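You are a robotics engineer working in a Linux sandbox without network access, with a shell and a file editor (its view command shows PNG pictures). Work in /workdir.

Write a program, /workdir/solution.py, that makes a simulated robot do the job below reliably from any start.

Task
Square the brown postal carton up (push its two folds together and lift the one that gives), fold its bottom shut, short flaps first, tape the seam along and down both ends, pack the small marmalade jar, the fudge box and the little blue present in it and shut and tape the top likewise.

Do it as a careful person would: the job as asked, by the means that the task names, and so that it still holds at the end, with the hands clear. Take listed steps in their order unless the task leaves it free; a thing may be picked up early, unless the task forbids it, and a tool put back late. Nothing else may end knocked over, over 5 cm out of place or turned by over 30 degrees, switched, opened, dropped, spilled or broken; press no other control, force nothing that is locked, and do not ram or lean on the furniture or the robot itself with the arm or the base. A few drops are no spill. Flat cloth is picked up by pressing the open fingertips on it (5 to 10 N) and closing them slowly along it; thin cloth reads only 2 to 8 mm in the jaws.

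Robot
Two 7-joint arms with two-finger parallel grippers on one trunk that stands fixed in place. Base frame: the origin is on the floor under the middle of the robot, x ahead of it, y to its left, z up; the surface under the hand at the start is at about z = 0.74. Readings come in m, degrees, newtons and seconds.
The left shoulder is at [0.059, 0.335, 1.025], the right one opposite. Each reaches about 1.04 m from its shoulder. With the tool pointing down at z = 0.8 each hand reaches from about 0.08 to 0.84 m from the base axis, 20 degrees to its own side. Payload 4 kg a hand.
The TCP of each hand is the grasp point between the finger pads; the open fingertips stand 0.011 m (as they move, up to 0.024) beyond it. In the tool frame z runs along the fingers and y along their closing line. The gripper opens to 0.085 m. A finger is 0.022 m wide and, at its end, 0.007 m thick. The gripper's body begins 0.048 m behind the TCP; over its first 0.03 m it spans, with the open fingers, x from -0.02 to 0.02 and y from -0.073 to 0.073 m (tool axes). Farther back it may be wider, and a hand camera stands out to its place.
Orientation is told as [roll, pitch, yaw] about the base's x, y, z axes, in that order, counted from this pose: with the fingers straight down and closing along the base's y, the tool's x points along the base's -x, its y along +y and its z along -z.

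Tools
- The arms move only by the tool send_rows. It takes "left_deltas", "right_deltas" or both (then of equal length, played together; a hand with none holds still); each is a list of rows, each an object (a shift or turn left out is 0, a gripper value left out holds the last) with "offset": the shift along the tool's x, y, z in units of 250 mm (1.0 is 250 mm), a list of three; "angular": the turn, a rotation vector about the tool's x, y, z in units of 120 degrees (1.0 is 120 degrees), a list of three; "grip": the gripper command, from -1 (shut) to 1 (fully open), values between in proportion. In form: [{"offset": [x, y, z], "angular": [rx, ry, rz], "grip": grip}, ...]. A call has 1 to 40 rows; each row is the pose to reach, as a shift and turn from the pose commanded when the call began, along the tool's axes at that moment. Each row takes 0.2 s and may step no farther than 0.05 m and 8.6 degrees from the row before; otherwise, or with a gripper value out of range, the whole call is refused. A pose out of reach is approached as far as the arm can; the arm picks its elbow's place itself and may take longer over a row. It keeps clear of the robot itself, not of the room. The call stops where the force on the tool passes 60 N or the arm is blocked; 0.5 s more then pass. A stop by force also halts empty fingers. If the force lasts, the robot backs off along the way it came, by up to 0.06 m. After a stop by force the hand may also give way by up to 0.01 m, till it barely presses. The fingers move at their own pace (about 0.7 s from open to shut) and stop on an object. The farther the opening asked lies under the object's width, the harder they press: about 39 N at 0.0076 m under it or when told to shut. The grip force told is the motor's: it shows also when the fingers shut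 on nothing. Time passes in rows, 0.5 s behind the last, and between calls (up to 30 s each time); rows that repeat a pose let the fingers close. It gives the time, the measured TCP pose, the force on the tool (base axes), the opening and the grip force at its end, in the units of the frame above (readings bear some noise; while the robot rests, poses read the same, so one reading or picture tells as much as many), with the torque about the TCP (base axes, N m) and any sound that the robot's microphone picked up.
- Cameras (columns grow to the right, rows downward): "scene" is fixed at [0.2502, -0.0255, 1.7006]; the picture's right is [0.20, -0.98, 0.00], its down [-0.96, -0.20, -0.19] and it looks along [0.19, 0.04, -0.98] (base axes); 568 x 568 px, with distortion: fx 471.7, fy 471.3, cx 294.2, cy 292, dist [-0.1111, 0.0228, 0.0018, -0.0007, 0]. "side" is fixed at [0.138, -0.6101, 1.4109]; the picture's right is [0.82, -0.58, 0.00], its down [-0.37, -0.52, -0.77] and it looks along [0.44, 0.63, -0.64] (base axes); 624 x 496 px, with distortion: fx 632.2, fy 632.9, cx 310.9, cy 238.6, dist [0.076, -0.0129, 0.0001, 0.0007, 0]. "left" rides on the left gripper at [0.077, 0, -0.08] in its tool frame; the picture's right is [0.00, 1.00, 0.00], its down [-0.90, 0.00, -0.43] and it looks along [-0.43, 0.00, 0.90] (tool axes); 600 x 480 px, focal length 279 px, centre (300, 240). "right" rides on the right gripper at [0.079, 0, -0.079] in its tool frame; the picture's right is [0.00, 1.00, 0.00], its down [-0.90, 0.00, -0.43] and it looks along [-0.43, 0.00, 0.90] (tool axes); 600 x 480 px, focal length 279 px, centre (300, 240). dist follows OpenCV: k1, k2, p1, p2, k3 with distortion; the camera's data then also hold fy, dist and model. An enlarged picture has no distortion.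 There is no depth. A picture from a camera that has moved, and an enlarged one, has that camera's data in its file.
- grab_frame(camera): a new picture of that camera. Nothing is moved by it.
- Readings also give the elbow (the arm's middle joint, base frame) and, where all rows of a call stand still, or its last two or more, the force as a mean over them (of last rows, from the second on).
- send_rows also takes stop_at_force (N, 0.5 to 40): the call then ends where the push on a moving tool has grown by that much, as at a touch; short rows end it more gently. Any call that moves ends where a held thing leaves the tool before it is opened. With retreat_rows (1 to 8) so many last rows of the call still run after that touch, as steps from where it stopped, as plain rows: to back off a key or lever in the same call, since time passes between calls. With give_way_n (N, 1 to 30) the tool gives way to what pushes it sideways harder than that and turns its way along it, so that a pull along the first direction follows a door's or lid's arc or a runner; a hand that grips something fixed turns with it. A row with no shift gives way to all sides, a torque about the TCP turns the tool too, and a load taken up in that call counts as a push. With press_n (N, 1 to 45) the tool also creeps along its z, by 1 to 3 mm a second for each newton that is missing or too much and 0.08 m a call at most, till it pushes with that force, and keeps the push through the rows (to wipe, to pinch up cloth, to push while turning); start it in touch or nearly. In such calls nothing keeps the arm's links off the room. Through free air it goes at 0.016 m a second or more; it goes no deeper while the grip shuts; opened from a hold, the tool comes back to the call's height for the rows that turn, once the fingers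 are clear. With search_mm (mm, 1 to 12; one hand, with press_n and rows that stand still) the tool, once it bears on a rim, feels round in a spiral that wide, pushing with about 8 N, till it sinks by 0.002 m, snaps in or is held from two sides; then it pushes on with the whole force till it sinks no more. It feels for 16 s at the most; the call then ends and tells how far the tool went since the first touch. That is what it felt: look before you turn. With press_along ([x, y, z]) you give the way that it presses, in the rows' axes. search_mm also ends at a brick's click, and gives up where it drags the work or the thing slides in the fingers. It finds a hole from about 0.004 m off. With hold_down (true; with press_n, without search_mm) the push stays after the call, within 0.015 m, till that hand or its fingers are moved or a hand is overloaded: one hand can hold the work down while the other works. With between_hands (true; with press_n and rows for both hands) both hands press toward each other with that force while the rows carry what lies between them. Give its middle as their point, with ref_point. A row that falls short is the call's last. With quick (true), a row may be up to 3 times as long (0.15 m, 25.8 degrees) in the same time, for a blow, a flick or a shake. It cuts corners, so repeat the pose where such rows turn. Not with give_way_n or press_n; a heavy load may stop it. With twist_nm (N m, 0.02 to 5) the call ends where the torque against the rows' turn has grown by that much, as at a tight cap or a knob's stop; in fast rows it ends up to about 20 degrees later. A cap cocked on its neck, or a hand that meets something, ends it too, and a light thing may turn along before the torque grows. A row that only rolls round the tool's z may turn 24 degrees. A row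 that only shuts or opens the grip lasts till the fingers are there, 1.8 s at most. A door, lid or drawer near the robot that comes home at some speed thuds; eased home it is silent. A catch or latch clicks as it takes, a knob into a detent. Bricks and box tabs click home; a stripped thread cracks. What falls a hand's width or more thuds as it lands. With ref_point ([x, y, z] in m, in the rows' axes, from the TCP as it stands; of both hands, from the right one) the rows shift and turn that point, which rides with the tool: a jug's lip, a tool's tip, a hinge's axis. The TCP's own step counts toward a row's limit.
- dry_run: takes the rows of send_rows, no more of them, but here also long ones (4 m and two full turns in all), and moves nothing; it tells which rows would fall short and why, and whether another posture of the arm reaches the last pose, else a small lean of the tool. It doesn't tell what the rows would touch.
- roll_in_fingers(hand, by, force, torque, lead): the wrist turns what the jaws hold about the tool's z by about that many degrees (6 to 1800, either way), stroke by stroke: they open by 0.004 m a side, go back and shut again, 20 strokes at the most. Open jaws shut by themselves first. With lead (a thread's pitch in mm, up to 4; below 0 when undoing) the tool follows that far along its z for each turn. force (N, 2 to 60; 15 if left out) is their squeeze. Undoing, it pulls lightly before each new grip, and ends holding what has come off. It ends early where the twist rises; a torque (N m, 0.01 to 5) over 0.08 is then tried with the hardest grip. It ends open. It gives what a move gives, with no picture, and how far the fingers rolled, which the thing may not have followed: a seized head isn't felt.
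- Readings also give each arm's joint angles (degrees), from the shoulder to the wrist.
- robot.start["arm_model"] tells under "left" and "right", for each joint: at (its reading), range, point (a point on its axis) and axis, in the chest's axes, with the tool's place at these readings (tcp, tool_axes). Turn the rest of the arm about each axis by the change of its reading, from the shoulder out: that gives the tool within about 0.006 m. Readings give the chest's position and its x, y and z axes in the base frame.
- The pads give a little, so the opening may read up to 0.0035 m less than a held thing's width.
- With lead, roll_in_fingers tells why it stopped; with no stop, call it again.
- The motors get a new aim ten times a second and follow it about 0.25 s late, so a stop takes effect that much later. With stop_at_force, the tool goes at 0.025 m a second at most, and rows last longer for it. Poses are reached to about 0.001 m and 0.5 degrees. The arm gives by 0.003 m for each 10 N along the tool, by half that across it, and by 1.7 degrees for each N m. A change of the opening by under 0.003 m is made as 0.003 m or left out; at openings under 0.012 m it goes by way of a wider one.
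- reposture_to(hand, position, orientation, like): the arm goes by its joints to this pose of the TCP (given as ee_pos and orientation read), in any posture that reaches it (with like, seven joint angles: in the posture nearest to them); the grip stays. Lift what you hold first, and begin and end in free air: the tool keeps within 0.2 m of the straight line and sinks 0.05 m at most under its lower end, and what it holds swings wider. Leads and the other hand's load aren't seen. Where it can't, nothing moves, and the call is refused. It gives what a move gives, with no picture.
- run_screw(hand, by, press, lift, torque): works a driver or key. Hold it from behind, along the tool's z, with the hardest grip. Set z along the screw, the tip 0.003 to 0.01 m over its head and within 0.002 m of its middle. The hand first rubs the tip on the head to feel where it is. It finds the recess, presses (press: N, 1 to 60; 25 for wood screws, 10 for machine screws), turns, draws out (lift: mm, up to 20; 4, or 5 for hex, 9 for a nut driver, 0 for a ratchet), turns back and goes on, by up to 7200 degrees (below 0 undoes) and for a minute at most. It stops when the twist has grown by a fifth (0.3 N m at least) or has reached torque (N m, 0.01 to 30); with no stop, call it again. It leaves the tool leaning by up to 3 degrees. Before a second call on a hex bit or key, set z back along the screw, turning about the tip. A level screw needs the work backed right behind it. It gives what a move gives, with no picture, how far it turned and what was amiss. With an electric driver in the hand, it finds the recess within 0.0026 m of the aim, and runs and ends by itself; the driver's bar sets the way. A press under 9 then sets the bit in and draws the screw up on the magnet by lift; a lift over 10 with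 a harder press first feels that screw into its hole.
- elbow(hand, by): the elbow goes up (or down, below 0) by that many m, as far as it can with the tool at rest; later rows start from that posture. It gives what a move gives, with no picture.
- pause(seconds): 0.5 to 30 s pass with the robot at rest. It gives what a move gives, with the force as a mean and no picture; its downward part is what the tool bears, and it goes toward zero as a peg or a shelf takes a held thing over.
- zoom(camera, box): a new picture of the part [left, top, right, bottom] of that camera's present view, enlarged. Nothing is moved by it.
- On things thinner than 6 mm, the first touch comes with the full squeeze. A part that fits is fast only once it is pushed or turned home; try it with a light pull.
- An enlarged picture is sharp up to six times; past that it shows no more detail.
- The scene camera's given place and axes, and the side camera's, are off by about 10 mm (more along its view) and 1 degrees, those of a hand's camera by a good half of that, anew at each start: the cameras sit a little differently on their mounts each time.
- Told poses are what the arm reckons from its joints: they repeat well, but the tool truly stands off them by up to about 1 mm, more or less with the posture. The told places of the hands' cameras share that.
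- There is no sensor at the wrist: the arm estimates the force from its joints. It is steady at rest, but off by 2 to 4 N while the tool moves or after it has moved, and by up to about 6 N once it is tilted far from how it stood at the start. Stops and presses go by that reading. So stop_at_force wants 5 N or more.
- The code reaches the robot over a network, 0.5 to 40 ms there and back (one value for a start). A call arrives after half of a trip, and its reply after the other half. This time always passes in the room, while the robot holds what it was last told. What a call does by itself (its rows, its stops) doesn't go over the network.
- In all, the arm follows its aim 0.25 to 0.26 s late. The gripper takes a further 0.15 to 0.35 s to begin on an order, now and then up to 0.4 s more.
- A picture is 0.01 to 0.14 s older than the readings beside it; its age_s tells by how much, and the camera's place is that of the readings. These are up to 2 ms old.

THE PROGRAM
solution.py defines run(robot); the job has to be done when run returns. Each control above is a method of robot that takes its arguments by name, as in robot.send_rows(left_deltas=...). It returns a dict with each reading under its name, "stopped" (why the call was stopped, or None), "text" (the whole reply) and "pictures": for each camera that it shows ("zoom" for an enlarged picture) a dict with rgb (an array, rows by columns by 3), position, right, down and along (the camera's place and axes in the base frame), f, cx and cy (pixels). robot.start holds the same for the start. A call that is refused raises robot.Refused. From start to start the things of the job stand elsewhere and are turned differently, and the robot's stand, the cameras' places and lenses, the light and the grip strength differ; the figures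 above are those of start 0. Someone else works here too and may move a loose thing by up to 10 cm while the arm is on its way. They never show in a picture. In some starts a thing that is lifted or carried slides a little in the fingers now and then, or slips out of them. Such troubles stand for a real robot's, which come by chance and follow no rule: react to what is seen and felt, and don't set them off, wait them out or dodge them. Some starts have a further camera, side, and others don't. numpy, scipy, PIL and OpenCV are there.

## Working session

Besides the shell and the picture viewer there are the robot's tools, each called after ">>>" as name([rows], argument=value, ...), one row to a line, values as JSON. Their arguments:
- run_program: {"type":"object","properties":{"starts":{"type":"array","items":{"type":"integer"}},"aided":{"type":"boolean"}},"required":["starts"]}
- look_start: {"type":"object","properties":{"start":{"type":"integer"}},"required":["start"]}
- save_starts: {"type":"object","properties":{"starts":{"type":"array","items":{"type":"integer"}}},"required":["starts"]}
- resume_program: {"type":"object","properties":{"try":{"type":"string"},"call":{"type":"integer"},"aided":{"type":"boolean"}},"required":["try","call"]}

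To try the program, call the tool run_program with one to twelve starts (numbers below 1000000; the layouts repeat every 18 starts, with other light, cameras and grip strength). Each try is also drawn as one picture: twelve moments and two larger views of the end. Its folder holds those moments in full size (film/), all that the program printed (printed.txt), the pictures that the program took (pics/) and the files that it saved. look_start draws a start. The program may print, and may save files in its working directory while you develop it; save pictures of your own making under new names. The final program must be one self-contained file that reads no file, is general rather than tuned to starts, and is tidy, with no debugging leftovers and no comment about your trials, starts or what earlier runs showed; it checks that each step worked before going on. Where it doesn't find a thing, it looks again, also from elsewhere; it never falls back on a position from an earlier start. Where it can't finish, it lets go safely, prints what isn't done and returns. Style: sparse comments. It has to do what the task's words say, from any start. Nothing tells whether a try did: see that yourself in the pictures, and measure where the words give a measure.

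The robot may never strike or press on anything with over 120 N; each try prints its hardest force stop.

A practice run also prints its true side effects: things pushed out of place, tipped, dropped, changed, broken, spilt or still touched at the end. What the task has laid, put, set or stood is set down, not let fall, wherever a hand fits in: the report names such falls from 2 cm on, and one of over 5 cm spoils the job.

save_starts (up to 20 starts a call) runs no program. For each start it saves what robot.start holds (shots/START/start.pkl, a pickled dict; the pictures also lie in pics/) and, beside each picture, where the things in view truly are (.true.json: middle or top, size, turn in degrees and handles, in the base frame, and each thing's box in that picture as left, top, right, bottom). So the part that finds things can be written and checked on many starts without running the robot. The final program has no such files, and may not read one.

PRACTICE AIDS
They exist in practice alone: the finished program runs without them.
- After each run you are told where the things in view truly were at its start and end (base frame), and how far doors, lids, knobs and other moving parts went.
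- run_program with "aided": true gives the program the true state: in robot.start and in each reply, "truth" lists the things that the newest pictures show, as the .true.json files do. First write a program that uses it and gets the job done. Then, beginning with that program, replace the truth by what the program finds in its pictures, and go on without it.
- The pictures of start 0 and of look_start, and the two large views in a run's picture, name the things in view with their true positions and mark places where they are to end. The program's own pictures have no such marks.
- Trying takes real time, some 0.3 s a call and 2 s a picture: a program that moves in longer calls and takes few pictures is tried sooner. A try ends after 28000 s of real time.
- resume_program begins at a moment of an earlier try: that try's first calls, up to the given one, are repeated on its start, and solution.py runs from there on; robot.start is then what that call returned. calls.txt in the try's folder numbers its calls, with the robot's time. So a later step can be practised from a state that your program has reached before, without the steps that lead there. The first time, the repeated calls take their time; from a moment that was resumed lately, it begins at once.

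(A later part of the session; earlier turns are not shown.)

```bash
cd /workdir && cat src/base.py
```

```text
import re
from contextlib import suppress

import cv2
import numpy as np
from scipy.ndimage import map_coordinates
from scipy.optimize import least_squares
from scipy.spatial.transform import Rotation as Rot

X, Y, Z = np.eye(3)
DOWN = np.diag([-1.0, 1.0, -1.0])
HANDS = ("left", "right")
SIDE = {"left": 1, "right": -1}
OPEN = 0.085

# The carton's inner length and width, wall height, flap length and board thickness.
LENGTH, WIDTH, HEIGHT, FLAP, BOARD = 0.21, 0.15, 0.111, 0.0755, 0.0035


class Trouble(Exception):
    pass


class Slipped(Trouble):
    pass


class OutOfReach(Trouble):
    pass


def vec(*a):
    return np.array(a, float)


def unit(v):
    return np.asarray(v, float) / np.linalg.norm(v)


def sin(deg):
    return np.sin(np.radians(deg))


def cos(deg):
    return np.cos(np.radians(deg))


def turn(axis, deg):
    return Rot.from_rotvec(unit(axis) * np.radians(deg)).as_matrix()


def pose(p=(0, 0, 0), R=np.eye(3)):
    T = np.eye(4)
    T[:3, :3], T[:3, 3] = R, p
    return T


def flat(x, y, z, yaw):
    return pose((x, y, z), turn(Z, yaw))


def yaw_of(T):
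    return np.degrees(np.arctan2(T[1, 0], T[0, 0]))


def wrap(deg, period=360):
    return (deg + period / 2) % period - period / 2


def inv(T):
    return np.linalg.inv(T)


def apply(T, P):
    return np.asarray(P, float) @ T[:3, :3].T + T[:3, 3]


def shifted(T, d):
    return pose(T[:3, 3] + d, T[:3, :3])


def about(point, axis, deg):
    R = turn(axis, deg)
    return pose(point - R @ point, R)


def nudge(p):
    return pose(p[:3], Rot.from_rotvec(p[3:], degrees=True).as_matrix())


def blend(A, B, t):
    w = Rot.from_matrix(B[:3, :3] @ A[:3, :3].T).as_rotvec()
    return pose(A[:3, 3] + t * (B[:3, 3] - A[:3, 3]), Rot.from_rotvec(w * t).as_matrix() @ A[:3, :3])


def gap(A, B):
    return (np.linalg.norm(A[:3, 3] - B[:3, 3]),
            np.degrees(Rot.from_matrix(B[:3, :3] @ A[:3, :3].T).magnitude()))


def near(A, B, distance, deg):
    return bool(np.all(np.less(gap(A, B), (distance, deg))))


def axes(z, x):
    z = unit(z)
    x = unit(x - z * (x @ z))
    return np.c_[x, np.cross(z, x), z]


def tip_length(opening):
    return np.sqrt(0.0575 ** 2 - (opening / 2 - 0.0057) ** 2) - 0.033


def tip_at(point, R, opening, edge=0):
    """The TCP pose that puts the fingertips' middle (or their edge at tool x = edge * 11 mm) at the point."""
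    return pose(np.asarray(point, float) - R @ vec(0.011 * edge, 0, tip_length(opening)), R)


def inward(hand, tilt, camera):
    """Fingers down and tilted toward the other hand, with the camera on the outer (1) or inner (-1) side."""
    s = SIDE[hand]
    return turn(X, -s * tilt) @ axes(-Z, s * camera * Y)


def both(make):
    return {h: make(h, SIDE[h]) for h in HANDS}


def chain(keys):
    keys = list(keys)
    return {h: [k[h] for k in keys] for h in keys[0]}


class Arm:
    """Kinematics of one arm, to foresee which poses and wrist turns are within its joints' ranges."""

    def __init__(self, start, hand):
        model = start["arm_model"][hand]
        chest = pose(start["chest position"], np.array(start["chest axes"]).T)
        self.at, self.range = np.array(model["at"]), np.array(model["range"])
        self.range[1, 0] = -10  # leaning farther back, the shoulder flips over
        self.points = apply(chest, model["point"])
        self.axes = np.array([unit(a) for a in model["axis"]]) @ chest[:3, :3].T
        self.tool = chest @ pose(model["tcp"], axes(model["tool_axes"][2], np.array(model["tool_axes"][0])))
        self.shoulder = self.points[1]
        self.wrist = apply(inv(self.tool), self.points[5])

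    def forward(self, q):
        T, points, axes_ = np.eye(4), [], []
        turns = Rot.from_rotvec(self.axes * np.radians(q - self.at)[:, None]).as_matrix()
        for p, a, R in zip(self.points, self.axes, turns):
            points.append(apply(T, p))
            axes_.append(T[:3, :3] @ a)
            T = T @ pose(p - R @ p, R)
        T = T @ self.tool
        return T, np.r_[np.cross(axes_, T[:3, 3] - points).T, 0.3 * np.array(axes_).T]

    def follow(self, q, path, elbow=None):
        """The joint angles along a path of close poses, the third tending to the elbow's, and the worst miss."""
        q, out, miss = np.array(q, float), [], 0.0
        for goal in path:
            for i in range(5):
                T, J = self.forward(q)
                e = np.r_[goal[:3, 3] - T[:3, 3], 0.3 * Rot.from_matrix(goal[:3, :3] @ T[:3, :3].T).as_rotvec()]
                drift = np.radians(np.clip((elbow or 0) - q[2], -5, 5)) * np.eye(7)[2] * (i < 2 and elbow is not None)
                q = q + np.degrees(drift + J.T @ np.linalg.solve(J @ J.T + 3e-4 * np.eye(6), e - J @ drift))
            miss = max(miss, np.linalg.norm(e))
            out.append(q)
        return np.array(out), miss

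    def posture(self, T, elbow):
        q = vec(0, 25, 0, 90, 0, 65, 0)
        return wrap(self.follow(q, sweep(self.forward(q)[0], T) + [T] * 15, elbow)[0][-1])

    def margin(self, q):
        return np.min(np.minimum(q - self.range[:, 0], self.range[:, 1] - q))

    def within_reach(self, T):
        """The pose, shifted level toward or away from the shoulder as far as the arm needs."""
        d = apply(T, self.wrist) - self.shoulder
        r = np.hypot(d[0], d[1])
        least, most = (np.sqrt(max(k ** 2 - d[2] ** 2, 0.03)) for k in (0.27, 0.71))
        return shifted(T, vec(d[0], d[1], 0) * (np.clip(r, least, most) / r - 1))


def reading(reply, hand):
    R = Rot.from_euler("xyz", reply[hand + "_orientation"], degrees=True).as_matrix() @ DOWN
    return pose(reply[hand + "_ee_pos"], R)


def sweep(A, B, extra=0):
    """Poses from A to B that swing the fingers the short way and roll by so many extra degrees."""
    swings = [Rot.align_vectors([T[:3, 2]], [-Z])[0] for T in (A, B)]
    r0, r1 = (yaw_of(s.as_matrix().T @ T[:3, :3] @ DOWN) for s, T in zip(swings, (A, B)))
    s0, s1 = (s.as_rotvec() for s in swings)
    roll = wrap(r1 - r0) + extra
    n = int(max(np.hypot(roll, np.degrees(np.linalg.norm(s1 - s0))) / 7, gap(A, B)[0] / 0.04)) + 1
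    return [pose(A[:3, 3] + t * (B[:3, 3] - A[:3, 3]),
                 Rot.from_rotvec(s0 + t * (s1 - s0)).as_matrix() @ turn(Z, r0 + t * roll) @ DOWN)
            for t in np.linspace(0, 1, n + 1)[1:]]


class Bot:
    def __init__(self, robot):
        self.robot = robot
        self.last = robot.start
        self.cmd = {h: self.measured(h) for h in HANDS}
        self.holding = {}
        self.heard = ""
        self.arms = {h: Arm(robot.start, h) for h in HANDS}

    def measured(self, h):
        return reading(self.last, h)

    def force(self, h):
        return np.array(self.last[h + "_wrist_force"])

    def opening(self, h):
        return self.last[h + "_opening"]

    def tip(self, h, edge=0):
        return apply(self.measured(h), (0.011 * edge, 0, tip_length(self.opening(h))))

    def rows(self, h, path, grip=None):
        back = inv(self.cmd[h])
        out = []
        for T in path:
            D = back @ T
            row = {"offset": (D[:3, 3] / 0.25).tolist(),
                   "angular": (np.degrees(Rot.from_matrix(D[:3, :3]).as_rotvec()) / 120).tolist()}
            if grip is not None:
                row["grip"] = float(np.clip(grip / OPEN * 2 - 1, -1, 1))
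            out.append(row)
        return out

    def subdivide(self, ways, step, deg):
        paths = {h: [] for h in ways}
        at = dict(self.cmd)
        for goals in zip(*ways.values()):
            gaps = [gap(at[h], T) for h, T in zip(ways, goals)]
            n = max(1, int(np.ceil(max(max(d / step, a / deg) for d, a in gaps) - 1e-6)))
            for h, T in zip(ways, goals):
                paths[h] += [blend(at[h], T, (i + 1) / n) for i in range(n)]
                at[h] = T
        return paths

    def move(self, ways, step=0.04, deg=8.0, grip=None, **options):
        """Takes each hand through its poses, in step with the other. Returns why it was stopped, if it was."""
        ways = {h: [w] if isinstance(w, np.ndarray) else list(w) for h, w in ways.items()}
        misses = 0
        for _ in range(60):
            paths = self.subdivide(ways, step, deg)
            total = len(next(iter(paths.values())))
            n = 1
            while n < min(total, 40) and all(gap(self.cmd[h], paths[h][n])[1] < 170 for h in ways):
                n += 1
            self.last = self.robot.send_rows(
                **{h + "_deltas": self.rows(h, paths[h][:n], grip) for h in ways}, **options)
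            self.heard += self.last.get("heard", "") + " "
            short = next((self.last[key] for key in self.last if "out of reach" in key), None)
            why = self.last["stopped"]
            for h in HANDS if why else ways:
                self.cmd[h] = self.measured(h) if why or short else paths[h][n - 1]
            self.check_hold()
            if why:
                if "left the tool" not in why:
                    return why
                row = re.search(r"row (\d+)", why)
                n = min(int(row.group(1)), n) - 1 if row else n - 1
            elif short:
                n = int(re.search(r"row (\d+)", short).group(1))
                misses += 1
                if n == total or misses > 3:
                    raise OutOfReach("a pose is out of reach: " + short)
            elif n == total:
                return None
            ways = {h: paths[h][n:] for h in ways}
        return "the move was interrupted again and again"

    def check_hold(self):
        for h, (name, width) in self.holding.items():
            if self.opening(h) < width - 0.0035:
                del self.holding[h]
                raise Slipped(f"the {name} slipped out of the fingers")

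    def go(self, ways, step=0.04, **options):
        why = self.move(ways, step, **options)
        if why:
            raise Trouble(why)

    def grip(self, hands, opening):
        return self.move({h: [self.cmd[h]] * 2 for h in hands}, grip=opening)

    def route(self, h, goal, height):
        """Up to the height, across and down, with the wrist rolling the way that it can. Also how well it fits."""
        arm = self.arms[h]
        a, b = (arm.within_reach(shifted(T, Z * (height - T[2, 3]))) if height > T[2, 3] else T
                for T in (self.cmd[h], goal))
        best = None
        for extra in (0, 360, -360):
            parts = [sweep(self.cmd[h], a), sweep(a, b, extra), sweep(b, goal)]
            parts[1][:-1] = map(arm.within_reach, parts[1][:-1])
            q, miss = arm.follow(self.last[h + "_joint angles"], sum(parts, []))
            fit = min(arm.margin(q[-1]), arm.margin(q) + 10) - 1000 * miss
            if best is None or fit > best[0]:
                best = fit, parts
            if abs(q[-1, 6]) < 180:
                break
        return best

    def travel(self, goals, height=0.0, grip=None):
        routes = {h: self.route(h, T, height)[1] for h, T in goals.items()}
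        ways = {h: [] for h in goals}
        for k in range(3):
            n = max(len(parts[k]) for parts in routes.values())
            for h, parts in routes.items():
                ways[h] += [parts[k][int(np.ceil((i + 1) * len(parts[k]) / n)) - 1] for i in range(n)]
        self.go(ways, 0.048, deg=8.5, grip=grip)

    def pause(self, seconds):
        self.last = self.robot.pause(seconds=seconds)

    def reposture(self, h, T, elbow):
        self.last = self.robot.reposture_to(
            hand=h, position=T[:3, 3].tolist(), like=self.arms[h].posture(T, elbow).tolist(),
            orientation=Rot.from_matrix(T[:3, :3] @ turn(Y, 1e-3) @ DOWN).as_euler("xyz", degrees=True).tolist())
        self.cmd[h] = self.measured(h) if self.last["stopped"] else T
        self.check_hold()
        if self.last["stopped"]:
            raise Trouble(self.last["stopped"])

    def fly(self, goals, height=0.0, elbows=None):
        """Takes open hands to poses in free air, by the joints where rows fall short or leave the elbow elsewhere."""
        with suppress(OutOfReach):
            self.travel(goals, height, OPEN)
        for h, T in goals.items():
            if not near(self.cmd[h], self.measured(h), 0.0025, 1.5):
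                self.cmd[h] = self.measured(h)
            if not near(self.cmd[h], T, 0.01, 3) or elbows and abs(self.last[h + "_joint angles"][2] - elbows[h]) > 15:
                self.reposture(h, T, elbows[h] if elbows else 0)
```

```bash
cd /workdir && sed -n 1,380p src/job.py
```

```text
LYING, BOTTOM_UP, UPRIGHT = LENGTH / 2 + BOARD, HEIGHT / 2 + FLAP, (HEIGHT + BOARD) / 2
TUBE_END = corners([BOTTOM_UP + 0.02], (-0.08, 0.08), [0])
WALL, RIM, TAB = LENGTH / 2 + BOARD, LENGTH / 2 - BOARD, 0.047

GUN_SEEN = pose(GUN_MIDDLE - 0.029 * Z)
GUN_GRIP = pose((-0.178, 0.034, 0.004), axes(-Z, X))
GUN_UPRIGHT = np.c_[-Z, X, -Y]
# How far the roll and the wrist stand out behind the carton's top when a strip is begun.
GUN_BEHIND = np.r_[corners([0.285], (-0.03, 0.03), [0.012]), corners([0.27], (-0.1, -0.2, -0.28, -0.35), [0.09])]

# Each thing's width; where its foot is let go in the carton; and the hand's pose over its foot.
THINGS = {
    "jar": (0.052, pose((-0.038, 0, 2 * BOARD)), pose((0, 0, 0.045), turn(Y, 2) @ axes(-Z, X))),
    "fudge box": (0.047, pose((0.046, 0.037, 2 * BOARD + 0.009), turn(X, 21)),
                  pose((-0.012, 0, 0.03), turn(Y, -24) @ axes(-Z, X))),
    "present": (0.052, pose((0.048, -0.037, 2 * BOARD + 0.009), turn(X, -21)),
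                pose((-0.014, 0, 0.032), turn(Y, -24) @ axes(-Z, X))),
}
HAND_POINTS = np.r_[corners([0], (-0.073, 0.073), [-0.06]), corners((-0.057, 0.091), (-0.017, 0.017), (-0.09, -0.13)),
                    corners((-0.035, 0.07), (-0.035, 0.035), (-0.15, -0.19))]


def overhead(T, height, pitch=25):
    """The hand's pose with its camera so high above the frame's origin, at full pitch looking straight down."""
    return T @ pose(height * Z, turn(Y, -pitch) @ axes(-Z, X)) @ pose((-0.078, 0, 0.08))


def raised(poses, by):
    return {h: shifted(T, by * Z) for h, T in poses.items()}


class Job:
    def __init__(self, robot):
        self.bot = Bot(robot)
        self.cameras = {h: Camera(robot.grab_frame(camera=h)["pictures"][h]) for h in HANDS}
        self.table = 0.74
        self.carton = self.work = flat(0.435, -0.175, self.table, 12)
        self.shape = dict(lying=True, shear=88, long=0, short=0, lower=0)
        self.places, self.leaflet = {}, None
        self.fallen = set()
        self.gun_grip, self.hub, self.gun_home = GUN_GRIP, None, None

    # Looking

    def look(self, hands=HANDS, shade=False):
        return [View({**self.bot.last, **self.bot.robot.grab_frame(camera=h)}, h, self.cameras[h], shade) for h in hands]

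    def stand_by(self, F=None, swing=15):
        level = shifted(self.work if F is None else F, 0.12 * Z)
        self.bot.fly(both(lambda h, s: level @ pose(R=turn(Y, swing * s)) @ pose((0, s * 0.2, 0.21), inward(h, 48, -1))),
                     elbows={"left": -20, "right": -65})

    def survey(self):
        """Views the table from three sides, finds everything, and calibrates the hand cameras on the carton's edges."""
        def model(p):
            for h, q in zip(HANDS, (p[4:10], p[10:])):
                self.cameras[h].adjust(q)
            return carton_at(flat(*p[:4]), **self.shape)

        for x, y in ((0.4, -0.2), (0.36, 0), (0.44, -0.3)):
            self.bot.fly(both(lambda h, s: overhead(flat(x, y + 0.2 * s, self.table, 180 + 15 * s), 0.42, 12)))
            views = self.look()
            F = find(views, "carton", vec(0.45, y, self.table), 0.3)[0]
            x, y = np.clip(F[:2, 3], (0.42, -0.26), (0.48, 0))
            self.bot.fly(both(lambda h, s: overhead(flat(x + 0.16, y + 0.21 * s, self.table, 0), 0.44, 15)))
            views += self.look()
            self.stand_by(flat(x, y, self.table, 0))
            views += self.look()
            for k, h in enumerate(HANDS):
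                self.cameras[h].fit_fingers(views[k::2])
            F = find(views, "carton", F[:3, 3], 0.15)[0]
            p, share = fit_outline(views, "brown", model, np.r_[F[:3, 3], yaw_of(F), np.zeros(12)],
                                   vec(0.02, 0.02, 0.005, 3, *([0.0003] * 3 + [0.4] * 3) * 2))
            log("survey", share, p)
            if share > 0.75:
                break
            model(np.zeros(16))
        else:
            raise Trouble("no flat carton was found")
        self.table, self.carton = p[2], flat(*p[:4])
        for name in ("gun", *THINGS):
            self.places[name] = find(views, name, vec(0.45, -0.5 if name == "gun" else 0.15, self.table), 0.3)[0]
        self.leaflet = find_leaflet(views, self.table)
        self.choose_work_place(views)

    def clear_of_leaflet(self, points):
        """The work place, drawn back so far that these points of its frame are in front of the leaflet."""
        if self.leaflet is None:
            return self.work
        D = inv(self.leaflet) @ self.work
        P = apply(D, points)
        depth = np.max(P[(abs(P[:, 1]) < 0.25) & (P[:, 2] < 0.33), 0], initial=0)
        return self.work @ pose(-X * min(depth / D[0, 0], 0.12))

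    def choose_work_place(self, views):
        """The spot within both arms' easy reach at which the carton stands on the table and clear of the tray."""
        middle, step = vec(0.45, -0.18, self.table), 0.005
        pale, brown, red = (from_above(views, c, middle, 0.25, step) for c in ("pale", "brown", "red"))

        def cost(F):
            P = apply(inv(F), grid(0.25, step) + middle)
            return (100 * red[oblong(P, 0.145, 0.095) < 0].mean() + gap(F, self.work)[0]
                    + ramp(pale + brown, 0.5, 0.3)[oblong(P, 0.12, 0.08) < 0].mean())

        self.work = min((flat(x, y, self.table, 12) for x, y in corners(
            np.arange(0.435, 0.471, step), np.arange(-0.2, -0.174, step))), key=cost)
        log("work", self.work[:2, 3], cost(self.work))

    def fit_carton(self, views):
        shape, give = self.shape, 0.01 if self.shape["shear"] > 80 else 1

        def fit(F):
            return fit_outline(views, "brown", lambda p: carton_at(
                flat(p[0], p[1], self.table, p[2]), **{**shape, "shear": p[3], "long": p[4]}),
                vec(*F[:2, 3], yaw_of(F), shape["shear"], shape["long"]),
                vec(0.02, 0.02, 5, 8 * give, (15 if shape["long"] > 20 else 2) * give))

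        p, share = fit(self.carton)
        if share < 0.7:
            p, share = max((p, share), fit(search_carton(views, self.carton, shape)), key=lambda result: result[1])
        fitted(self, p, share)
        if share > 0.55:
            self.carton = flat(p[0], p[1], self.table, p[2])
            shape.update(shear=p[3], long=p[4])
        return share > 0.55

    def locate(self, **shape):
        """Stands back and finds the carton, which must by now have this shape."""
        self.shape.update(shape)
        for swing in (15, -5, 25):
            self.stand_by(swing=swing)
            if self.fit_carton(self.look()):
                return
        raise Trouble("the carton does not look as it should")

    def clearance(self, T):
        P = apply(inv(self.carton) @ T, HAND_POINTS)
        return np.maximum(oblong(P, WALL, WIDTH / 2 + BOARD), P[:, 2] - HEIGHT - FLAP - BOARD).min()

    def close_look(self, h, name, grasp, high):
        """Hovers over the thing until it is seen to lie still there. Returns its frame, turned to suit the hand."""
        bot, T, period = self.bot, self.places[name], LOOKS[name][1]
        lookouts = [flat(x, SIDE[h] * y - 0.2, self.table, 0) for x, y in ((0.45, 0.35), (0.55, 0.25), (0.45, 0.5), (0.42, 0.15))]

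        def ease(T):
            fit = min(bot.route(h, goal, high)[0] for goal in (T @ grasp, overhead(T, 0.26)))
            return min(fit, 30) + 2000 * min(self.clearance(T @ grasp), 0.02)

        for _ in range(8):
            T = max((T @ flat(0, 0, 0, a) for a in range(0, 360, max(period, 45))), key=ease)
            beside = oblong(apply(inv(self.carton), T[:3, 3]), WALL, WIDTH / 2) < 0.08
            goal = bot.arms[h].within_reach(overhead(T, 0.32 if beside else 0.26))
            bot.fly({h: goal}, 0 if near(bot.cmd[h], goal, 0.05, 30) else high)
            seen, score = find(self.look([h]), name, T[:3, 3], 0.14)
            spotted(self, name, seen, score, ease(T))
            seen = seen @ flat(0, 0, 0, round(wrap(yaw_of(T) - yaw_of(seen)) / period) * period)
            if score > FOUND and near(seen, T, 0.012, 10):
                self.places[name] = seen
                return seen
            while score <= FOUND and lookouts:
                bot.fly({h: bot.arms[h].within_reach(overhead(lookouts[0], 0.42))}, high)
                seen, score = find(self.look([h]), name, lookouts.pop(0)[:3, 3], 0.3)
            if score <= FOUND:
                break
            T = seen
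        raise Trouble(f"the {name} was not found")

    # Holding

    def grasp(self, h, name, T, width, opening, squeezed):
        bot = self.bot
        bot.go({h: shifted(T, 0.06 * Z)}, 0.02, grip=opening)
        if not bot.move({h: T}, 0.005, stop_at_force=12):
            place = self.places[name]
            seen, score = match(self.look([h]), name, place[:3, 3], 0.04, 0.002, yaw_of(place) + vec(-8, 0, 8))
            spotted(self, name, seen, score, 0)
            if score > FOUND / 2 and near(seen, place, 0.01, 20):
                bot.grip([h], squeezed)
                dbg(self, "grasp", bot.opening(h), bot.last[h + "_finger_force"])
                if abs(bot.opening(h) - width) < 0.004:
                    bot.holding[h] = name, bot.opening(h)
                    return True
                bot.grip([h], opening)
        bot.go({h: shifted(T, 0.08 * Z)}, 0.015)
        return False

    def release(self, h, opening):
        self.bot.holding.pop(h, None)
        self.bot.grip([h], opening)

    def rise(self, h, by):
        with suppress(OutOfReach):
            self.bot.go({h: shifted(self.bot.cmd[h], by * Z)}, 0.015)

    def after_slip(self, h, name):
        log("SLIP", name)
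        self.fallen.add(name)
        self.places[name] = pose((*self.bot.cmd[h][:2, 3], self.table), self.places[name][:3, :3])
        self.release(h, 0.07)
        self.rise(h, 0.08)

    # Squaring and turning

    def folds(self, long, short, press, cramped=()):
        """The fingertips on the two outer folds, with the lower long and short walls raised by these angles."""
        K = blend(self.carton @ pose((0, (WIDTH - LENGTH) / 2, BOARD)),
                  self.clear_of_leaflet(TUBE_END) @ pose((0, WIDTH / 2, BOARD + 0.001)), np.clip((long - 15) / 65, 0, 1))
        left, right = LENGTH * vec(0, cos(long), sin(long)), WIDTH * vec(0, -cos(short), sin(short))
        d = unit(left - right) * press / 2
        tilts = {"left": max(11, short - 26), "right": max(12, long - 36), **dict.fromkeys(cramped, -20)}
        return both(lambda h, s: K @ tip_at((left if s > 0 else right) - s * d, inward(h, tilts[h], -1), 0.05, 1))

    def lack(self, F):
        """How much room each hand would lack, from its shoulder or the other things, beside a flat carton on this frame."""
        things = np.vstack([apply(self.places["gun"] @ inv(GUN_SEEN), GUN_HULL),
                            *(apply(self.places[name], circle(0.05, 12)) for name in THINGS)])
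        hands = {h: F @ inv(self.carton) @ T for h, T in self.folds(0, 2, -0.02).items()}
        return both(lambda h, s: max(gap(self.bot.arms[h].within_reach(hands[h]), hands[h])[0],
                                     -oblong(apply(inv(F), things) - 0.2 * s * Y, 0.06, 0.035).min()))

    def roomy_place(self):
        def cost(D):
            lack = sum(sum(self.lack(shifted(F @ D, d)).values()) for d in circle(0.008, 4))
            return 20 * lack + gap(D, np.eye(4)) @ vec(1, 0.002)

        F = blend(self.carton, self.work, 0.6)
        shifts = corners((-0.02, 0, 0.02), np.arange(-0.06, 0.061, 0.01), (-10, 0, 10))
        return F @ min((flat(x, y, 0, yaw) for x, y, yaw in shifts), key=cost)

    def slide_flat(self, goal, cramped):
        """Slides the flat carton by its folds, with the hands that lack room leaning over it."""
        bot, start, way = self.bot, self.carton, []
        bot.go(chain(self.folds(0, 2, press, cramped) for press in (-0.02, 0.004)), 0.003)
        for t in np.linspace(0, 1, 7):
            self.carton = blend(start, goal, t)
            way.append(self.folds(0, 2, 0.004, cramped))
        bot.go(chain(way + [self.folds(0, 2, -0.02, cramped)]), 0.005)
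        bot.go(raised(bot.cmd, 0.08), 0.015)

    def reach_folds(self):
        """Sets the fingers down beside the folds, and feels the table's height in doing so."""
        bot, slides = self.bot, 0
        for _ in range(8):
            before = self.carton
            cramped = [h for h, lack in self.lack(before).items() if lack > 0.001 and slides < 2]
            bot.travel(raised(self.folds(0, 2, -0.02, cramped), 0.08), self.table + 0.2, grip=0.05)
            if not self.fit_carton(self.look()):
                self.locate()
                bot.travel(raised(self.folds(0, 2, -0.02, cramped), 0.08), self.table + 0.2, grip=0.05)
            if not near(before, self.carton, 0.01, 4):
                continue
            beside = self.folds(0, 2, -0.02, cramped)
            if not bot.move(raised(beside, 0.008), 0.005, stop_at_force=12):
                for depth in (0.002, 0.004, 0.006):
                    bot.go({"left": shifted(beside["left"], -depth * Z)}, 0.002)
                    if (bot.measured("left") - bot.cmd["left"])[2, 3] > 0.0012:
                        break
            felt = min(bot.tip("left", edge)[2] for edge in (-1, 1)) - self.table
            log("felt", felt + self.table, bot.force("left"), cramped, (bot.measured("left") - bot.cmd["left"])[2, 3])
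            if abs(felt) < 0.005:
                self.table += felt
                self.carton, self.work = shifted(self.carton, felt * Z), shifted(self.work, felt * Z)
                if not cramped:
                    return
                self.slide_flat(self.roomy_place(), cramped)
                slides += 1
        raise Trouble("the fingers find no room beside the folds")

    def square(self):
        bot, folds = self.bot, self.folds
        for lift in (5, 8, 3.5, 11):
            self.reach_folds()
            bot.move(chain(folds(0, *k) for k in ((2, -0.02), (2, 0.008), (lift, 0.012), (lift, 0.03), (lift + 5, 0.03),
                                                  (18, 0.022), (25, 0.016))), 0.003)
            span = np.linalg.norm(bot.tip("left", 1) - bot.tip("right", 1))
            dbg(self, "25", span)
            if 0.344 < span < 0.355:
                break
            bot.go(chain([folds(0, 8, 0.004), folds(0, 8, -0.02)]), 0.005)
            bot.go(raised(bot.cmd, 0.08), 0.015)
            self.locate()
        else:
            raise Trouble("the carton does not open")
        bot.go(chain(folds(a, 25, np.interp(a, [0, 35, 65], [0.016, 0.008, 0.005])) for a in range(10, 81, 10)), 0.01, deg=4)
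        # Folded card springs back by about 50 degrees, and less the longer it is held.
        bot.go(chain(folds(80, a, 0.003) for a in (35, 45, 51)), 0.006)
        dbg(self, "over")
        bot.pause(10)
        bot.go(chain([folds(82, a, 0.003) for a in (35, 20, 10)] + [folds(82, 7, -0.002)]), 0.008)
        bot.go({h: [shifted(T, self.work[:3, :3] @ (0, SIDE[h] * y, z)) for y, z in ((0.025, 0), (0.05, 0.06))]
                for h, T in bot.cmd.items()}, 0.006)
        self.carton = self.clear_of_leaflet(TUBE_END) @ pose(0.007 * Y)
        self.locate(shear=4)

    def carry(self, goal, angle, before, after, offset=0.0):
        """Clamps the long walls, the left fingers as a pivot, turns the near end up and sets the carton down on the goal."""
        bot, F = self.bot, self.carton

        def clamp(t, lift, out):
            a = angle * t
            level = shifted(blend(F, goal, t), Z * (before * cos(a) + after * sin(a) + lift))
            middle, reach = turn(Y, a) @ (offset * X), (WIDTH / 2 + BOARD + out) * Y
            return {"left": level @ tip_at(middle + reach, turn(Y, 25) @ inward("left", 52, -1), 0, 1),
                    "right": level @ tip_at(middle - reach, turn(Y, a - angle / 1.8) @ inward("right", 54, -1), OPEN, 1)}

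        bot.grip(["left"], 0)
        bot.go(clamp(0, 0.06, 0.04))
        bot.go(clamp(0, 0, 0.02), 0.015)
        bot.go(clamp(0, 0, -0.004), 0.004)
        dbg(self, "clamped")
        bot.go(chain(clamp(t, 0.012, -0.004) for t in np.linspace(0, 1, 10)), 0.015, deg=5)
        bot.go(clamp(1, 0.001, -0.004), 0.003)
        dbg(self, "down")
        bot.go(chain([clamp(1, 0.001, 0.015), clamp(1, 0.06, 0.04)]), 0.008)
        self.carton = goal

    def turn_bottom_up(self):
        self.carry(self.work, 90, LYING, BOTTOM_UP)
        self.locate(lying=False)

    def turn_upright(self):
        self.carry(self.clear_of_leaflet(TUBE_END), 90, BOTTOM_UP, LYING)
        self.locate(lying=True, long=0, short=0, lower=90)
        self.carry(self.work, 90, LYING, UPRIGHT, -0.015)
        self.locate(lying=False)

    def middle(self):
        return shifted(self.carton, Z * (UPRIGHT if self.shape["lower"] else BOTTOM_UP))

    def bring_to(self, goal):
        for _ in range(3):
            if near(self.carton, goal, 0.012, 5):
                return self.middle()
            self.carry(goal, 0, max(self.middle()[2, 3] - self.table, 0.075), 0)
            self.locate()
        raise Trouble("the carton could not be brought to its place")

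    # Flaps

    def fold_short(self, angle, seconds):
        bot, F = self.bot, self.bring_to(self.work)

        def fingers(a, off=0.0):
            r, out = np.interp(a, [20, 70], [0.055, 0.042]), BOARD / 2 + off
            x = (LENGTH + BOARD) / 2 - r * sin(a) + out * cos(a)
            z = HEIGHT / 2 - BOARD + r * cos(a) + out * sin(a)
            tilts = {"left": turn(X, -np.interp(a, [30, 100], [22, 10])) @ turn(Y, np.interp(a, [30, 100], [0, 5])),
                     "right": turn(X, -6) @ turn(Y, -np.interp(a, [0, 70, 100, 145], [8, 22, 22, 12]))}
            return both(lambda h, s: F @ tip_at((s * x, -0.011, z), tilts[h] @ axes(-Z, X), 0,
                                                s * np.interp(a, [70, 90], [-1, 1])))

        bot.travel(raised(fingers(0, 0.02), 0.03), F[2, 3] + 0.2, grip=0)
        bot.go(fingers(0, 0.02), 0.008)
        bot.go(chain(map(fingers, np.linspace(0, angle, 11))), 0.006)
        dbg(self, "short")
        bot.pause(seconds)
        bot.go(chain([fingers(120), fingers(90), fingers(60, 0.005), fingers(50, 0.04)]), 0.012)
        bot.go(raised(bot.cmd, 0.05))
        self.locate(short=85)

    def fold_long(self):
        """False if the flaps jam, as they do on the edge of a short flap that has sprung back too far."""
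        bot, F, w = self.bot, self.bring_to(self.work), 0.07

        def fingers(a, off=0.0):
            r, out = np.interp(a, [40, 70], [0.06, 0.04]), BOARD / 2 + off
            y = (WIDTH + BOARD) / 2 - r * sin(a) + out * cos(a)
            z = HEIGHT / 2 + r * cos(a) + out * sin(a)
            return both(lambda h, s: F @ tip_at((0, s * y, z), inward(h, 40, -1), w, np.interp(a, [45, 55], [1, -1])))

        bot.travel(fingers(0, 0.025), grip=w)
        if bot.move(chain(map(fingers, (0, 15, 30, 45))), 0.005, stop_at_force=28):
            dbg(self, "jam")
            bot.go(fingers(0, 0.025), 0.01)
            self.locate()
            return False
        bot.go(chain(map(fingers, (55, 65, 75, 90, 96))), 0.006)
        dbg(self, "long")
```

```bash
cd /workdir && sed -n 381,750p src/job.py
```

```text
        bot.pause(6)
        bot.go(chain([fingers(70), fingers(45), fingers(25, 0.01)]), 0.012)
        self.locate(long=52)
        return True

    def fold(self):
        for angle, seconds in ((145, 15), (148, 30), (151, 30)):
            self.fold_short(angle, seconds)
            if self.fold_long():
                return
        raise Trouble("the long flaps jam on the short ones")

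    def hold_shut(self, F):
        def fingers(z, w):
            return {"left": F @ tip_at((-0.045, 0, UPRIGHT + z), turn(Z, 60) @ inward("left", 25, -1), w, -1)}

        self.bot.travel(fingers(0.085, 0.07), grip=0.07)
        self.bot.go(fingers(0.025, 0.07), 0.008)
        self.bot.go(fingers(0.012, 0.045), 0.003, grip=0.045)
        self.bot.go(fingers(-0.005, 0.045), 0.004)
        dbg(self, "hold")

    # Taping

    def gun_tipped(self, F, pitch):
        return F @ about(vec(ROLLER, 0, -0.029), Y, pitch) @ self.gun_grip

    def gun_raised(self, G, t):
        """The hand with the gun tipped up about its nose, which stays on the table lest the gun swing in the fingers."""
        return self.gun_tipped(blend(G, flat(0.46, -0.56, self.table + 0.03, -30), t), 45 * t)

    def gun_swing(self):
        """The hand's way on from there, until the gun hangs upright beside the carton's top."""
        keys = ((-0.56, -30, 45), (-0.56, -60, 50), (-0.56, -90, 60), (-0.54, -110, 75), (-0.52, -120, 90))
        ready = flat(0.42, self.work[1, 3] - 0.21, self.middle()[2, 3] + UPRIGHT + 0.045, -30) @ pose(R=GUN_UPRIGHT)
        return [self.gun_tipped(flat(0.46, y, self.table + 0.06, yaw), pitch) for y, yaw, pitch in keys] + [ready @ self.gun_grip]

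    def fallen_gun(self):
        bot, middle = self.bot, self.places["gun"][:3, 3]
        for elsewhere in ((0.55, -0.4), (0.45, -0.6), (0.45, -0.2), (0.5, -0.5), (0.5, -0.5)):
            views, at = [], np.clip(middle[:2], (0.45, -0.65), (0.62, -0.2))
            for shift, yaw in (((-0.03, 0), 0), ((0.08, -0.12), 20), ((0.04, 0.08), -20)):
                bot.fly({"right": bot.arms["right"].within_reach(overhead(flat(*at + shift, self.table, yaw), 0.42, 15))})
                views += self.look(["right"])
            G, score = search_gun(views, vec(*at, self.table), 0.3)
            fell(self, G, score)
            seen = apply(G, GUN_MIDDLE)
            if score > 0.42 and np.linalg.norm((seen - middle)[:2]) < 0.12:
                return G
            middle = seen if score > FOUND else vec(*elsewhere, 0)
        raise Trouble("the fallen tape gun was not found")

    def drag_gun(self, way):
        """Takes the handle as it lies and leads the gun through these frames, resting on the table."""
        bot, arm, G = self.bot, self.bot.arms["right"], way[0]
        along, point = G[:3, 0], np.maximum(apply(G, GUN_MIDDLE - 0.06 * X), (0, -1, self.table + 0.032))
        way = [shifted(T, Z * (self.table + 0.002 - apply(T, GUN_HULL)[:, 2].min())) for T in way]
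        down = along * along[2] - Z
        paths = [[T @ inv(G) @ pose(point, axes(down, s * along)) for T in way] for s in (1, -1)]
        path = max(paths, key=lambda path: arm.margin(arm.follow(arm.posture(path[0], -20), path)[0]))
        bot.fly({"right": path[0] @ pose(-0.09 * Z)}, self.table + 0.3)
        if not bot.move({"right": path[0]}, 0.005, stop_at_force=12):
            bot.grip(["right"], 0)
            dbg(self, "drag", bot.opening("right"))
            if bot.opening("right") > 0.015:
                with suppress(OutOfReach):
                    bot.move({"right": path}, 0.005, deg=3, stop_at_force=25)
                self.places["gun"] = bot.cmd["right"] @ inv(path[0]) @ G @ GUN_SEEN
                dbg(self, "dragged", bot.opening("right"))
            bot.grip(["right"], 0.052)
        with suppress(OutOfReach):
            T = bot.cmd["right"] @ pose(-0.07 * Z)
            bot.go({"right": [T, pose(T[:3, 3] + 0.1 * Z, axes(-Z, T[:3, 0]))]}, 0.008)

    def recover_gun(self):
        """Draws a fallen gun to a free spot, and there turns and rolls it, a little at a time, until it lies hub up."""
        spot = vec(np.clip((self.gun_home @ GUN_SEEN)[0, 3] + 0.05, 0.44, 0.53), -0.58, 0)
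        self.stand_by()
        for _ in range(12):
            G = self.fallen_gun()
            middle, up = apply(G, GUN_MIDDLE), G[2, 2]
            shift = (spot - middle) * (1, 1, 0)
            if up > 0.85 and abs(yaw_of(G)) < 50 and np.all(abs(shift) < (0.15, 0.09, 1)):
                self.places["gun"] = flat(*middle[:2], self.table, yaw_of(G))
                return self.fallen.remove("gun")
            # It is rolled about this frame's x, which is first turned to where the wrist has room.
            roll = axes(Z, np.cross(Z, G[:3, 1] if up < -0.6 else -G[:3, 2]))
            yaw, t = wrap(-yaw_of(G) if up > 0.85 else -45 - yaw_of(roll)), np.linspace(0, 1, 12)
            if np.linalg.norm(shift) > 0.07:
                pitch = np.degrees(np.arcsin(G[2, 0])) * (G[2, 0] < -0.3)
                self.drag_gun([shifted(about(middle, np.cross(Z, G[:3, 0]), k * pitch) @ G, shift * (k * k, k * (2 - k), 0)) for k in t])
            elif abs(yaw) > 30:
                self.drag_gun([about(middle, Z, k * np.clip(yaw, -100, 100)) @ G for k in t])
            else:
                self.drag_gun([about(middle, roll[:, 0], k * (75 if up < -0.6 else 45)) @ G for k in t])
        raise Trouble("the fallen tape gun could not be laid straight")

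    def find_gun(self):
        if "gun" in self.fallen:
            self.recover_gun()
        return self.close_look("right", "gun", inv(GUN_SEEN) @ GUN_GRIP, self.table + 0.3) @ inv(GUN_SEEN)

    def lift_gun(self):
        bot, self.gun_grip = self.bot, GUN_GRIP
        ring = circle(0.036, 36)
        for _ in range(6):
            G = self.find_gun()
            if not self.grasp("right", "gun", G @ GUN_GRIP, 0.022, 0.06, 0):
                continue
            if self.gun_home is None:
                self.gun_home = G
            held = bot.measured("right") @ inv(GUN_GRIP)
            p, share = fit_outline(self.look(["right"]), "groove", lambda p: apply(held @ nudge(p), [ring]),
                                   np.r_[HUB, 0, 0, 0], vec(0.004, 0.004, 0.004, 2, 2, 0.01), (60, 30, 12, 5, 3))
            log("hub", p, share)
            self.hub = apply(nudge(p), ring)
            try:
                return bot.go({"right": [self.gun_raised(G, t) for t in np.linspace(0, 1, 10)]}, 0.012, deg=3)
            except Slipped:
                self.after_slip("right", "gun")
        raise Trouble("the tape gun could not be lifted")

    def check_gun(self):
        """Sees by the roll's hub how the gun has slid or swung between the fingers."""
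        hand, before = self.bot.measured("right"), inv(self.gun_grip)
        p, share = fit_outline(self.look(["right"]), "groove", lambda p: apply(hand @ nudge(p) @ before, [self.hub]),
                               np.zeros(6), vec(0.01, 0.003, 0.01, 2, 8, 3), (80, 40, 15, 5, 3))
        log("slid", p, share)
        if share > 0.7:
            self.gun_grip = inv(nudge(p * (1, 0, 1, 0, 1, 0)) @ before)

    def withdraw_gun(self):
        way, at = self.gun_swing()[::-1], self.bot.cmd["right"]
        self.bot.go({"right": way[np.argmin([gap(at, T) @ vec(1, 0.005) for T in way]):]}, 0.02, deg=4)

    def put_gun_back(self):
        """A gun that has fallen out of reach is left lying, and gun_home stays set."""
        bot = self.bot
        for _ in range(5):
            try:
                if "right" not in bot.holding:
                    if near(self.find_gun() @ GUN_SEEN, self.gun_home @ GUN_SEEN, 0.02, 10):
                        self.gun_home = None
                        return
                    self.lift_gun()
                self.check_gun()
                bot.go({"right": [self.gun_raised(self.gun_home, t) for t in np.linspace(1, 0, 10)]}, 0.01, deg=3)
                self.release("right", 0.06)
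                self.places["gun"] = self.gun_home @ GUN_SEEN
                self.rise("right", 0.12)
            except Slipped:
                self.after_slip("right", "gun")
            except Trouble:
                if "right" in bot.holding:
                    raise
                return self.rise("right", 0.1)

    def lay_tape(self, F):
        """One strip: up the far wall, along the seam and down the near wall, where it is cut."""
        bot, r, top = self.bot, ROLLER, shifted(F, UPRIGHT * Z)

        def gun(x, z, lean):
            return top @ pose((x, 0, z), turn(Y, -lean) @ GUN_UPRIGHT) @ self.gun_grip

        def roll(*keys, step=0.004):
            bot.heard = ""
            bot.go({"right": [gun(*key) for key in keys]}, step, deg=2 + 100 * step)
            give = (inv(top) @ bot.measured("right") @ inv(self.gun_grip))[:3, 3] - (keys[-1][0], 0, keys[-1][1])
            dbg(self, np.round(keys[-1], 4).tolist(), give)
            return give

        def meet_wall(s, z, lean, enough):
            for x in s * (WALL + r - np.arange(0.011, 0.018, 0.002)):
                if s * roll((x, z, lean))[0] > enough:
                    break
            return x

        def rest(x, y, z):
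            return top @ tip_at((x, y, z), inward("left", 35, -1), 0.03, -1)

        def push(off):
            return top @ tip_at((-WALL - off, 0, -0.05), turn(X, -12) @ turn(Y, -12) @ axes(-Z, -X), OPEN, -1)

        roll((WALL + 0.01, 0.05, -10), (WALL + r + 0.015, 0.02, -16), step=0.025)
        roll((WALL + r + 0.01, -TAB - 0.001, -16), step=0.012)
        self.check_gun()
        x = meet_wall(1, -TAB, -16, 0.007)
        roll((x, -0.012, -16))
        roll((x + 0.002, 0, -15), (WALL + 0.004, r + 0.001, -14), (RIM, r + 0.003, -10))
        for z in r - np.arange(0.001, 0.012, 0.002):
            give = roll((RIM - 0.008, z, -6))[2]
            if give > 0.003:
                break
        r += z + give - ROLLER - 0.001
        roll((0.02, r - 0.0025, 5), step=0.006)
        bot.go({"left": shifted(bot.cmd["left"], 0.03 * Z)}, 0.01)
        ahead = (inv(top) @ self.work)[0, 3]
        if ahead > 0.008:
            # The left hand slides the carton away from the robot, to give the gun room at the near wall.
            bot.travel({"left": shifted(push(0.03), 0.1 * Z)}, grip=OPEN)
            bot.go({"left": [push(0.02), push(0.005)]}, 0.012)
            bot.go({"left": push(0)}, 0.003)
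            top, self.carton = top @ pose(ahead * X), self.carton @ pose(ahead * X)
            bot.go({"left": push(-0.002), "right": gun(0.02 - ahead / 3, r - 0.0025, 5)}, 0.004)
            dbg(self, "pushed", ahead)
            bot.go({"left": [push(0.02), shifted(push(0.03), 0.1 * Z)]}, 0.015)
        bot.travel({"left": rest(-0.05, 0.09, 0.03)}, grip=0.03)
        bot.go({"left": [rest(0.04, 0.09, 0.02), rest(0.04, 0.06, 0.01)]})
        bot.go({"left": rest(0.04, 0.06, -0.01)}, 0.004)
        roll((-0.075, r - 0.004, 18), step=0.006)
        self.check_gun()
        r = ROLLER
        roll((-RIM + 0.005, r - 0.007, 40))
        roll((-RIM - 0.01, r - 0.005, 46), (-WALL - 0.016, 0.002, 51), (-WALL - r - 0.012, -0.003, 54),
             (-WALL - r - 0.01, -0.014, 55))
        x = meet_wall(-1, -0.014, 56, 0.0053)
        roll((x, -TAB + 0.002, 56))
        for back, up, lean in ((0.007, 0.002, 38), (0.005, 0.004, 32), (0.004, 0.01, 30), (0.002, 0.016, 26), (0, 0.024, 22)):
            roll((x - back, up - TAB, lean + 10), (x - back, up - TAB, lean))
            if "snap" in bot.heard:
                break
        else:
            raise Trouble("the tape was not cut")
        roll((-WALL - 0.04, -0.05, 34), (-WALL - 0.035, 0.04, 20), (-0.05, 0.06, 5), step=0.02)

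    def taped(self):
        """Whether tape is seen along the seam and down both end walls."""
        bot, top, views = self.bot, shifted(self.middle(), UPRIGHT * Z), []
        for at, R in (((0.16, 0.03, 0.105), turn(X, -25) @ axes(-Z, X)),
                      ((-0.16, 0.02, 0.05), turn(X, -10) @ turn(Y, -20) @ axes(-Z, -X))):
            bot.travel({"left": bot.arms["left"].within_reach(top @ pose(at, R))}, top[2, 3] + 0.11)
            views += self.look(["left"])
        bot.go({"left": shifted(bot.cmd["left"], 0.05 * Z)})
        shares = []
        for s, view in zip((1, -1), views):
            for P in (corners([s * WALL], (-0.01, 0.01), np.linspace(-0.05, -0.012, 8)),
                      corners(s * np.linspace(0, 0.095, 12), (-0.01, 0.01), [0])):
                shares.append(1 - sample(view.maps["brown"], view.project(apply(top, [P]))).mean())
        log("taped", np.array(shares))
        return min(shares) > 0.85

    def tape(self):
        bot = self.bot
        for _ in range(4):
            F = self.bring_to(self.clear_of_leaflet(GUN_BEHIND + Z * (self.middle()[2, 3] + UPRIGHT - self.table)))
            self.hold_shut(F)
            self.lift_gun()
            try:
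                bot.go({"right": self.gun_swing()}, 0.02, deg=4)
                bot.reposture("right", bot.cmd["right"], -50)
                self.lay_tape(F)
                self.withdraw_gun()
            except Slipped:
                self.after_slip("right", "gun")
            self.rise("left", 0.08)
            self.put_gun_back()
            self.locate(shear=0, long=88, short=90)
            done = self.shape["long"] > 70 and self.taped()
            self.locate()
            if done:
                return
        raise Trouble("the tape does not hold all along")

    # Packing

    def pack(self, name):
        bot, high = self.bot, self.table + 0.26
        width, place, grasp = THINGS[name]
        self.bring_to(self.work)
        for _ in range(7):
            T = self.close_look("left", name, grasp, high) @ pose(0.003 * Z) @ grasp
            if not self.grasp("left", name, T, width, width + 0.02, width - 0.007):
                continue
            goal = self.carton @ place @ grasp
            way = [self.carton @ pose((place[0, 3], 0, z)) @ grasp for z in (0.225, 0.15)] + [shifted(goal, 0.07 * Z)]
            try:
                self.rise("left", 0.08)
                bot.travel({"left": way[0]}, high)
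                bot.go({"left": way}, 0.012, deg=5)
                bot.move({"left": shifted(goal, -0.003 * Z)}, 0.004, stop_at_force=8)
                dbg(self, "placed", bot.measured("left")[2, 3] - goal[2, 3])
                self.release("left", width + 0.009)
                bot.go({"left": way[-1]}, 0.008)
                bot.go({"left": way[::-1]}, 0.02, deg=5)
            except Slipped:
                self.after_slip("left", name)
            if self.settle(name, place[:3, 3] * (1, 1, 0), (0.009 if name == "jar" else 0.022, 0.02)) is not None:
                return self.locate()
        raise Trouble(f"the {name} could not be carried to the carton")

    def settle(self, name, goal, leeway):
        """Looks for the thing in the carton and shifts it to this point of the floor. Returns where it is seen last."""
        bot = self.bot
        width, _, grasp = THINGS[name]

        def hand(p, lift=0.0):
            p = p + grasp[:3, 3] - 0.015 * Z
            return F @ pose(p + lift * Z, axes((p[0] - np.clip(p[0], -0.036, 0), p[1], -0.1), X)) @ pose(-0.015 * Z)

        for tries_left in (3, 2, 1, 0):
            F = shifted(self.carton, 2 * BOARD * Z)
            bot.travel({"left": F @ pose((-0.025, 0, 0.245), axes(-Z, X))}, self.table + 0.24, grip=width + 0.016)
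            seen, score = find(self.look(["left"], shade=True), name, F[:3, 3] - 0.003 * Z, 0.09)
            D = inv(F) @ seen
            p, yaw = D[:3, 3] * (1, 1, 0), wrap(yaw_of(D), LOOKS[name][1])
            log("inside", name, p, yaw, score)
            if score < FOUND or oblong(p, 0.09, 0.06) > 0:
                return None
            if oblong(p - goal, *leeway) < 0 or abs(yaw) > 30 or not tries_left:
                return p
            if not (bot.move({"left": [hand(p * X, 0.215), hand(p * X, 0.14), hand(p, 0.07)]}, 0.015, deg=5, stop_at_force=10)
                    or bot.move({"left": hand(p)}, 0.004, stop_at_force=10)):
                lift = 0.028 * sin(gap(hand(p), hand(goal))[1])
                bot.grip(["left"], width - 0.006)
                bot.move({"left": [hand(p, 0.003), hand(goal, lift + 0.003), hand(goal, lift - 0.002)]}, 0.003, stop_at_force=15)
                bot.grip(["left"], width + 0.009)
                p = goal
            bot.go({"left": shifted(bot.cmd["left"], 0.07 * Z)}, 0.008)
            bot.go({"left": [T for T in (hand(p * X, 0.14), hand(p * X, 0.215), hand(p * X, 0.3))
                             if T[2, 3] > bot.cmd["left"][2, 3]][:2]}, 0.02, deg=5)
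            self.locate()

    def fold_top(self):
        # The jar is too tall to stay where a short flap swings in.
        jar = self.settle("jar", -0.011 * X, (0.007, 0.02))
        if jar is None or abs(jar[0]) > 0.025:
            raise Trouble("the jar could not be moved out of the flaps' way")
        self.locate()
        self.fold()

    def let_go(self):
        """Puts back what is held and takes the hands out of the way."""
        bot = self.bot
        bot.move({h: shifted(T, 0.1 * Z) if h in bot.holding else T @ pose(-0.06 * Z) for h, T in bot.cmd.items()}, 0.01)
        if "right" in bot.holding:
            self.withdraw_gun()
            self.put_gun_back()
        if "left" in bot.holding:
            name, width = bot.holding["left"]
            T = self.places[name] @ THINGS[name][2]
            bot.travel({"left": shifted(T, 0.06 * Z)}, self.table + 0.27)
            bot.move({"left": T}, 0.004, stop_at_force=8)
            self.release("left", width + 0.02)
        bot.move({h: shifted(T, Z * max(self.table + 0.26 - T[2, 3], 0)) for h, T in bot.cmd.items()}, 0.015)
        self.stand_by()


def run(robot):
    job = Job(Spy(robot))
    steps = [("find the things", job.survey), ("square the carton", job.square),
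             ("turn it bottom up", job.turn_bottom_up), ("fold the bottom", job.fold), ("tape the bottom", job.tape),
             ("turn it upright", job.turn_upright),
             *((f"pack the {name}", lambda name=name: job.pack(name)) for name in THINGS),
             ("fold the top", job.fold_top), ("tape the top", job.tape)]
    steps = resumed(job, steps)
    for k, (name, step) in enumerate(steps):
        mark(job, name)
        try:
            step()
        except (Trouble, robot.Refused) as trouble:
            print(f"Stopped: {trouble}. Not done: {', '.join(name for name, _ in steps[k:])}.")
            with suppress(Trouble, robot.Refused):
                job.let_go()
            return
    print("The carton is packed, and taped shut at the bottom and the top.")
    if job.gun_home is not None:
        print("Not done: the tape gun is not back in its place.")
```

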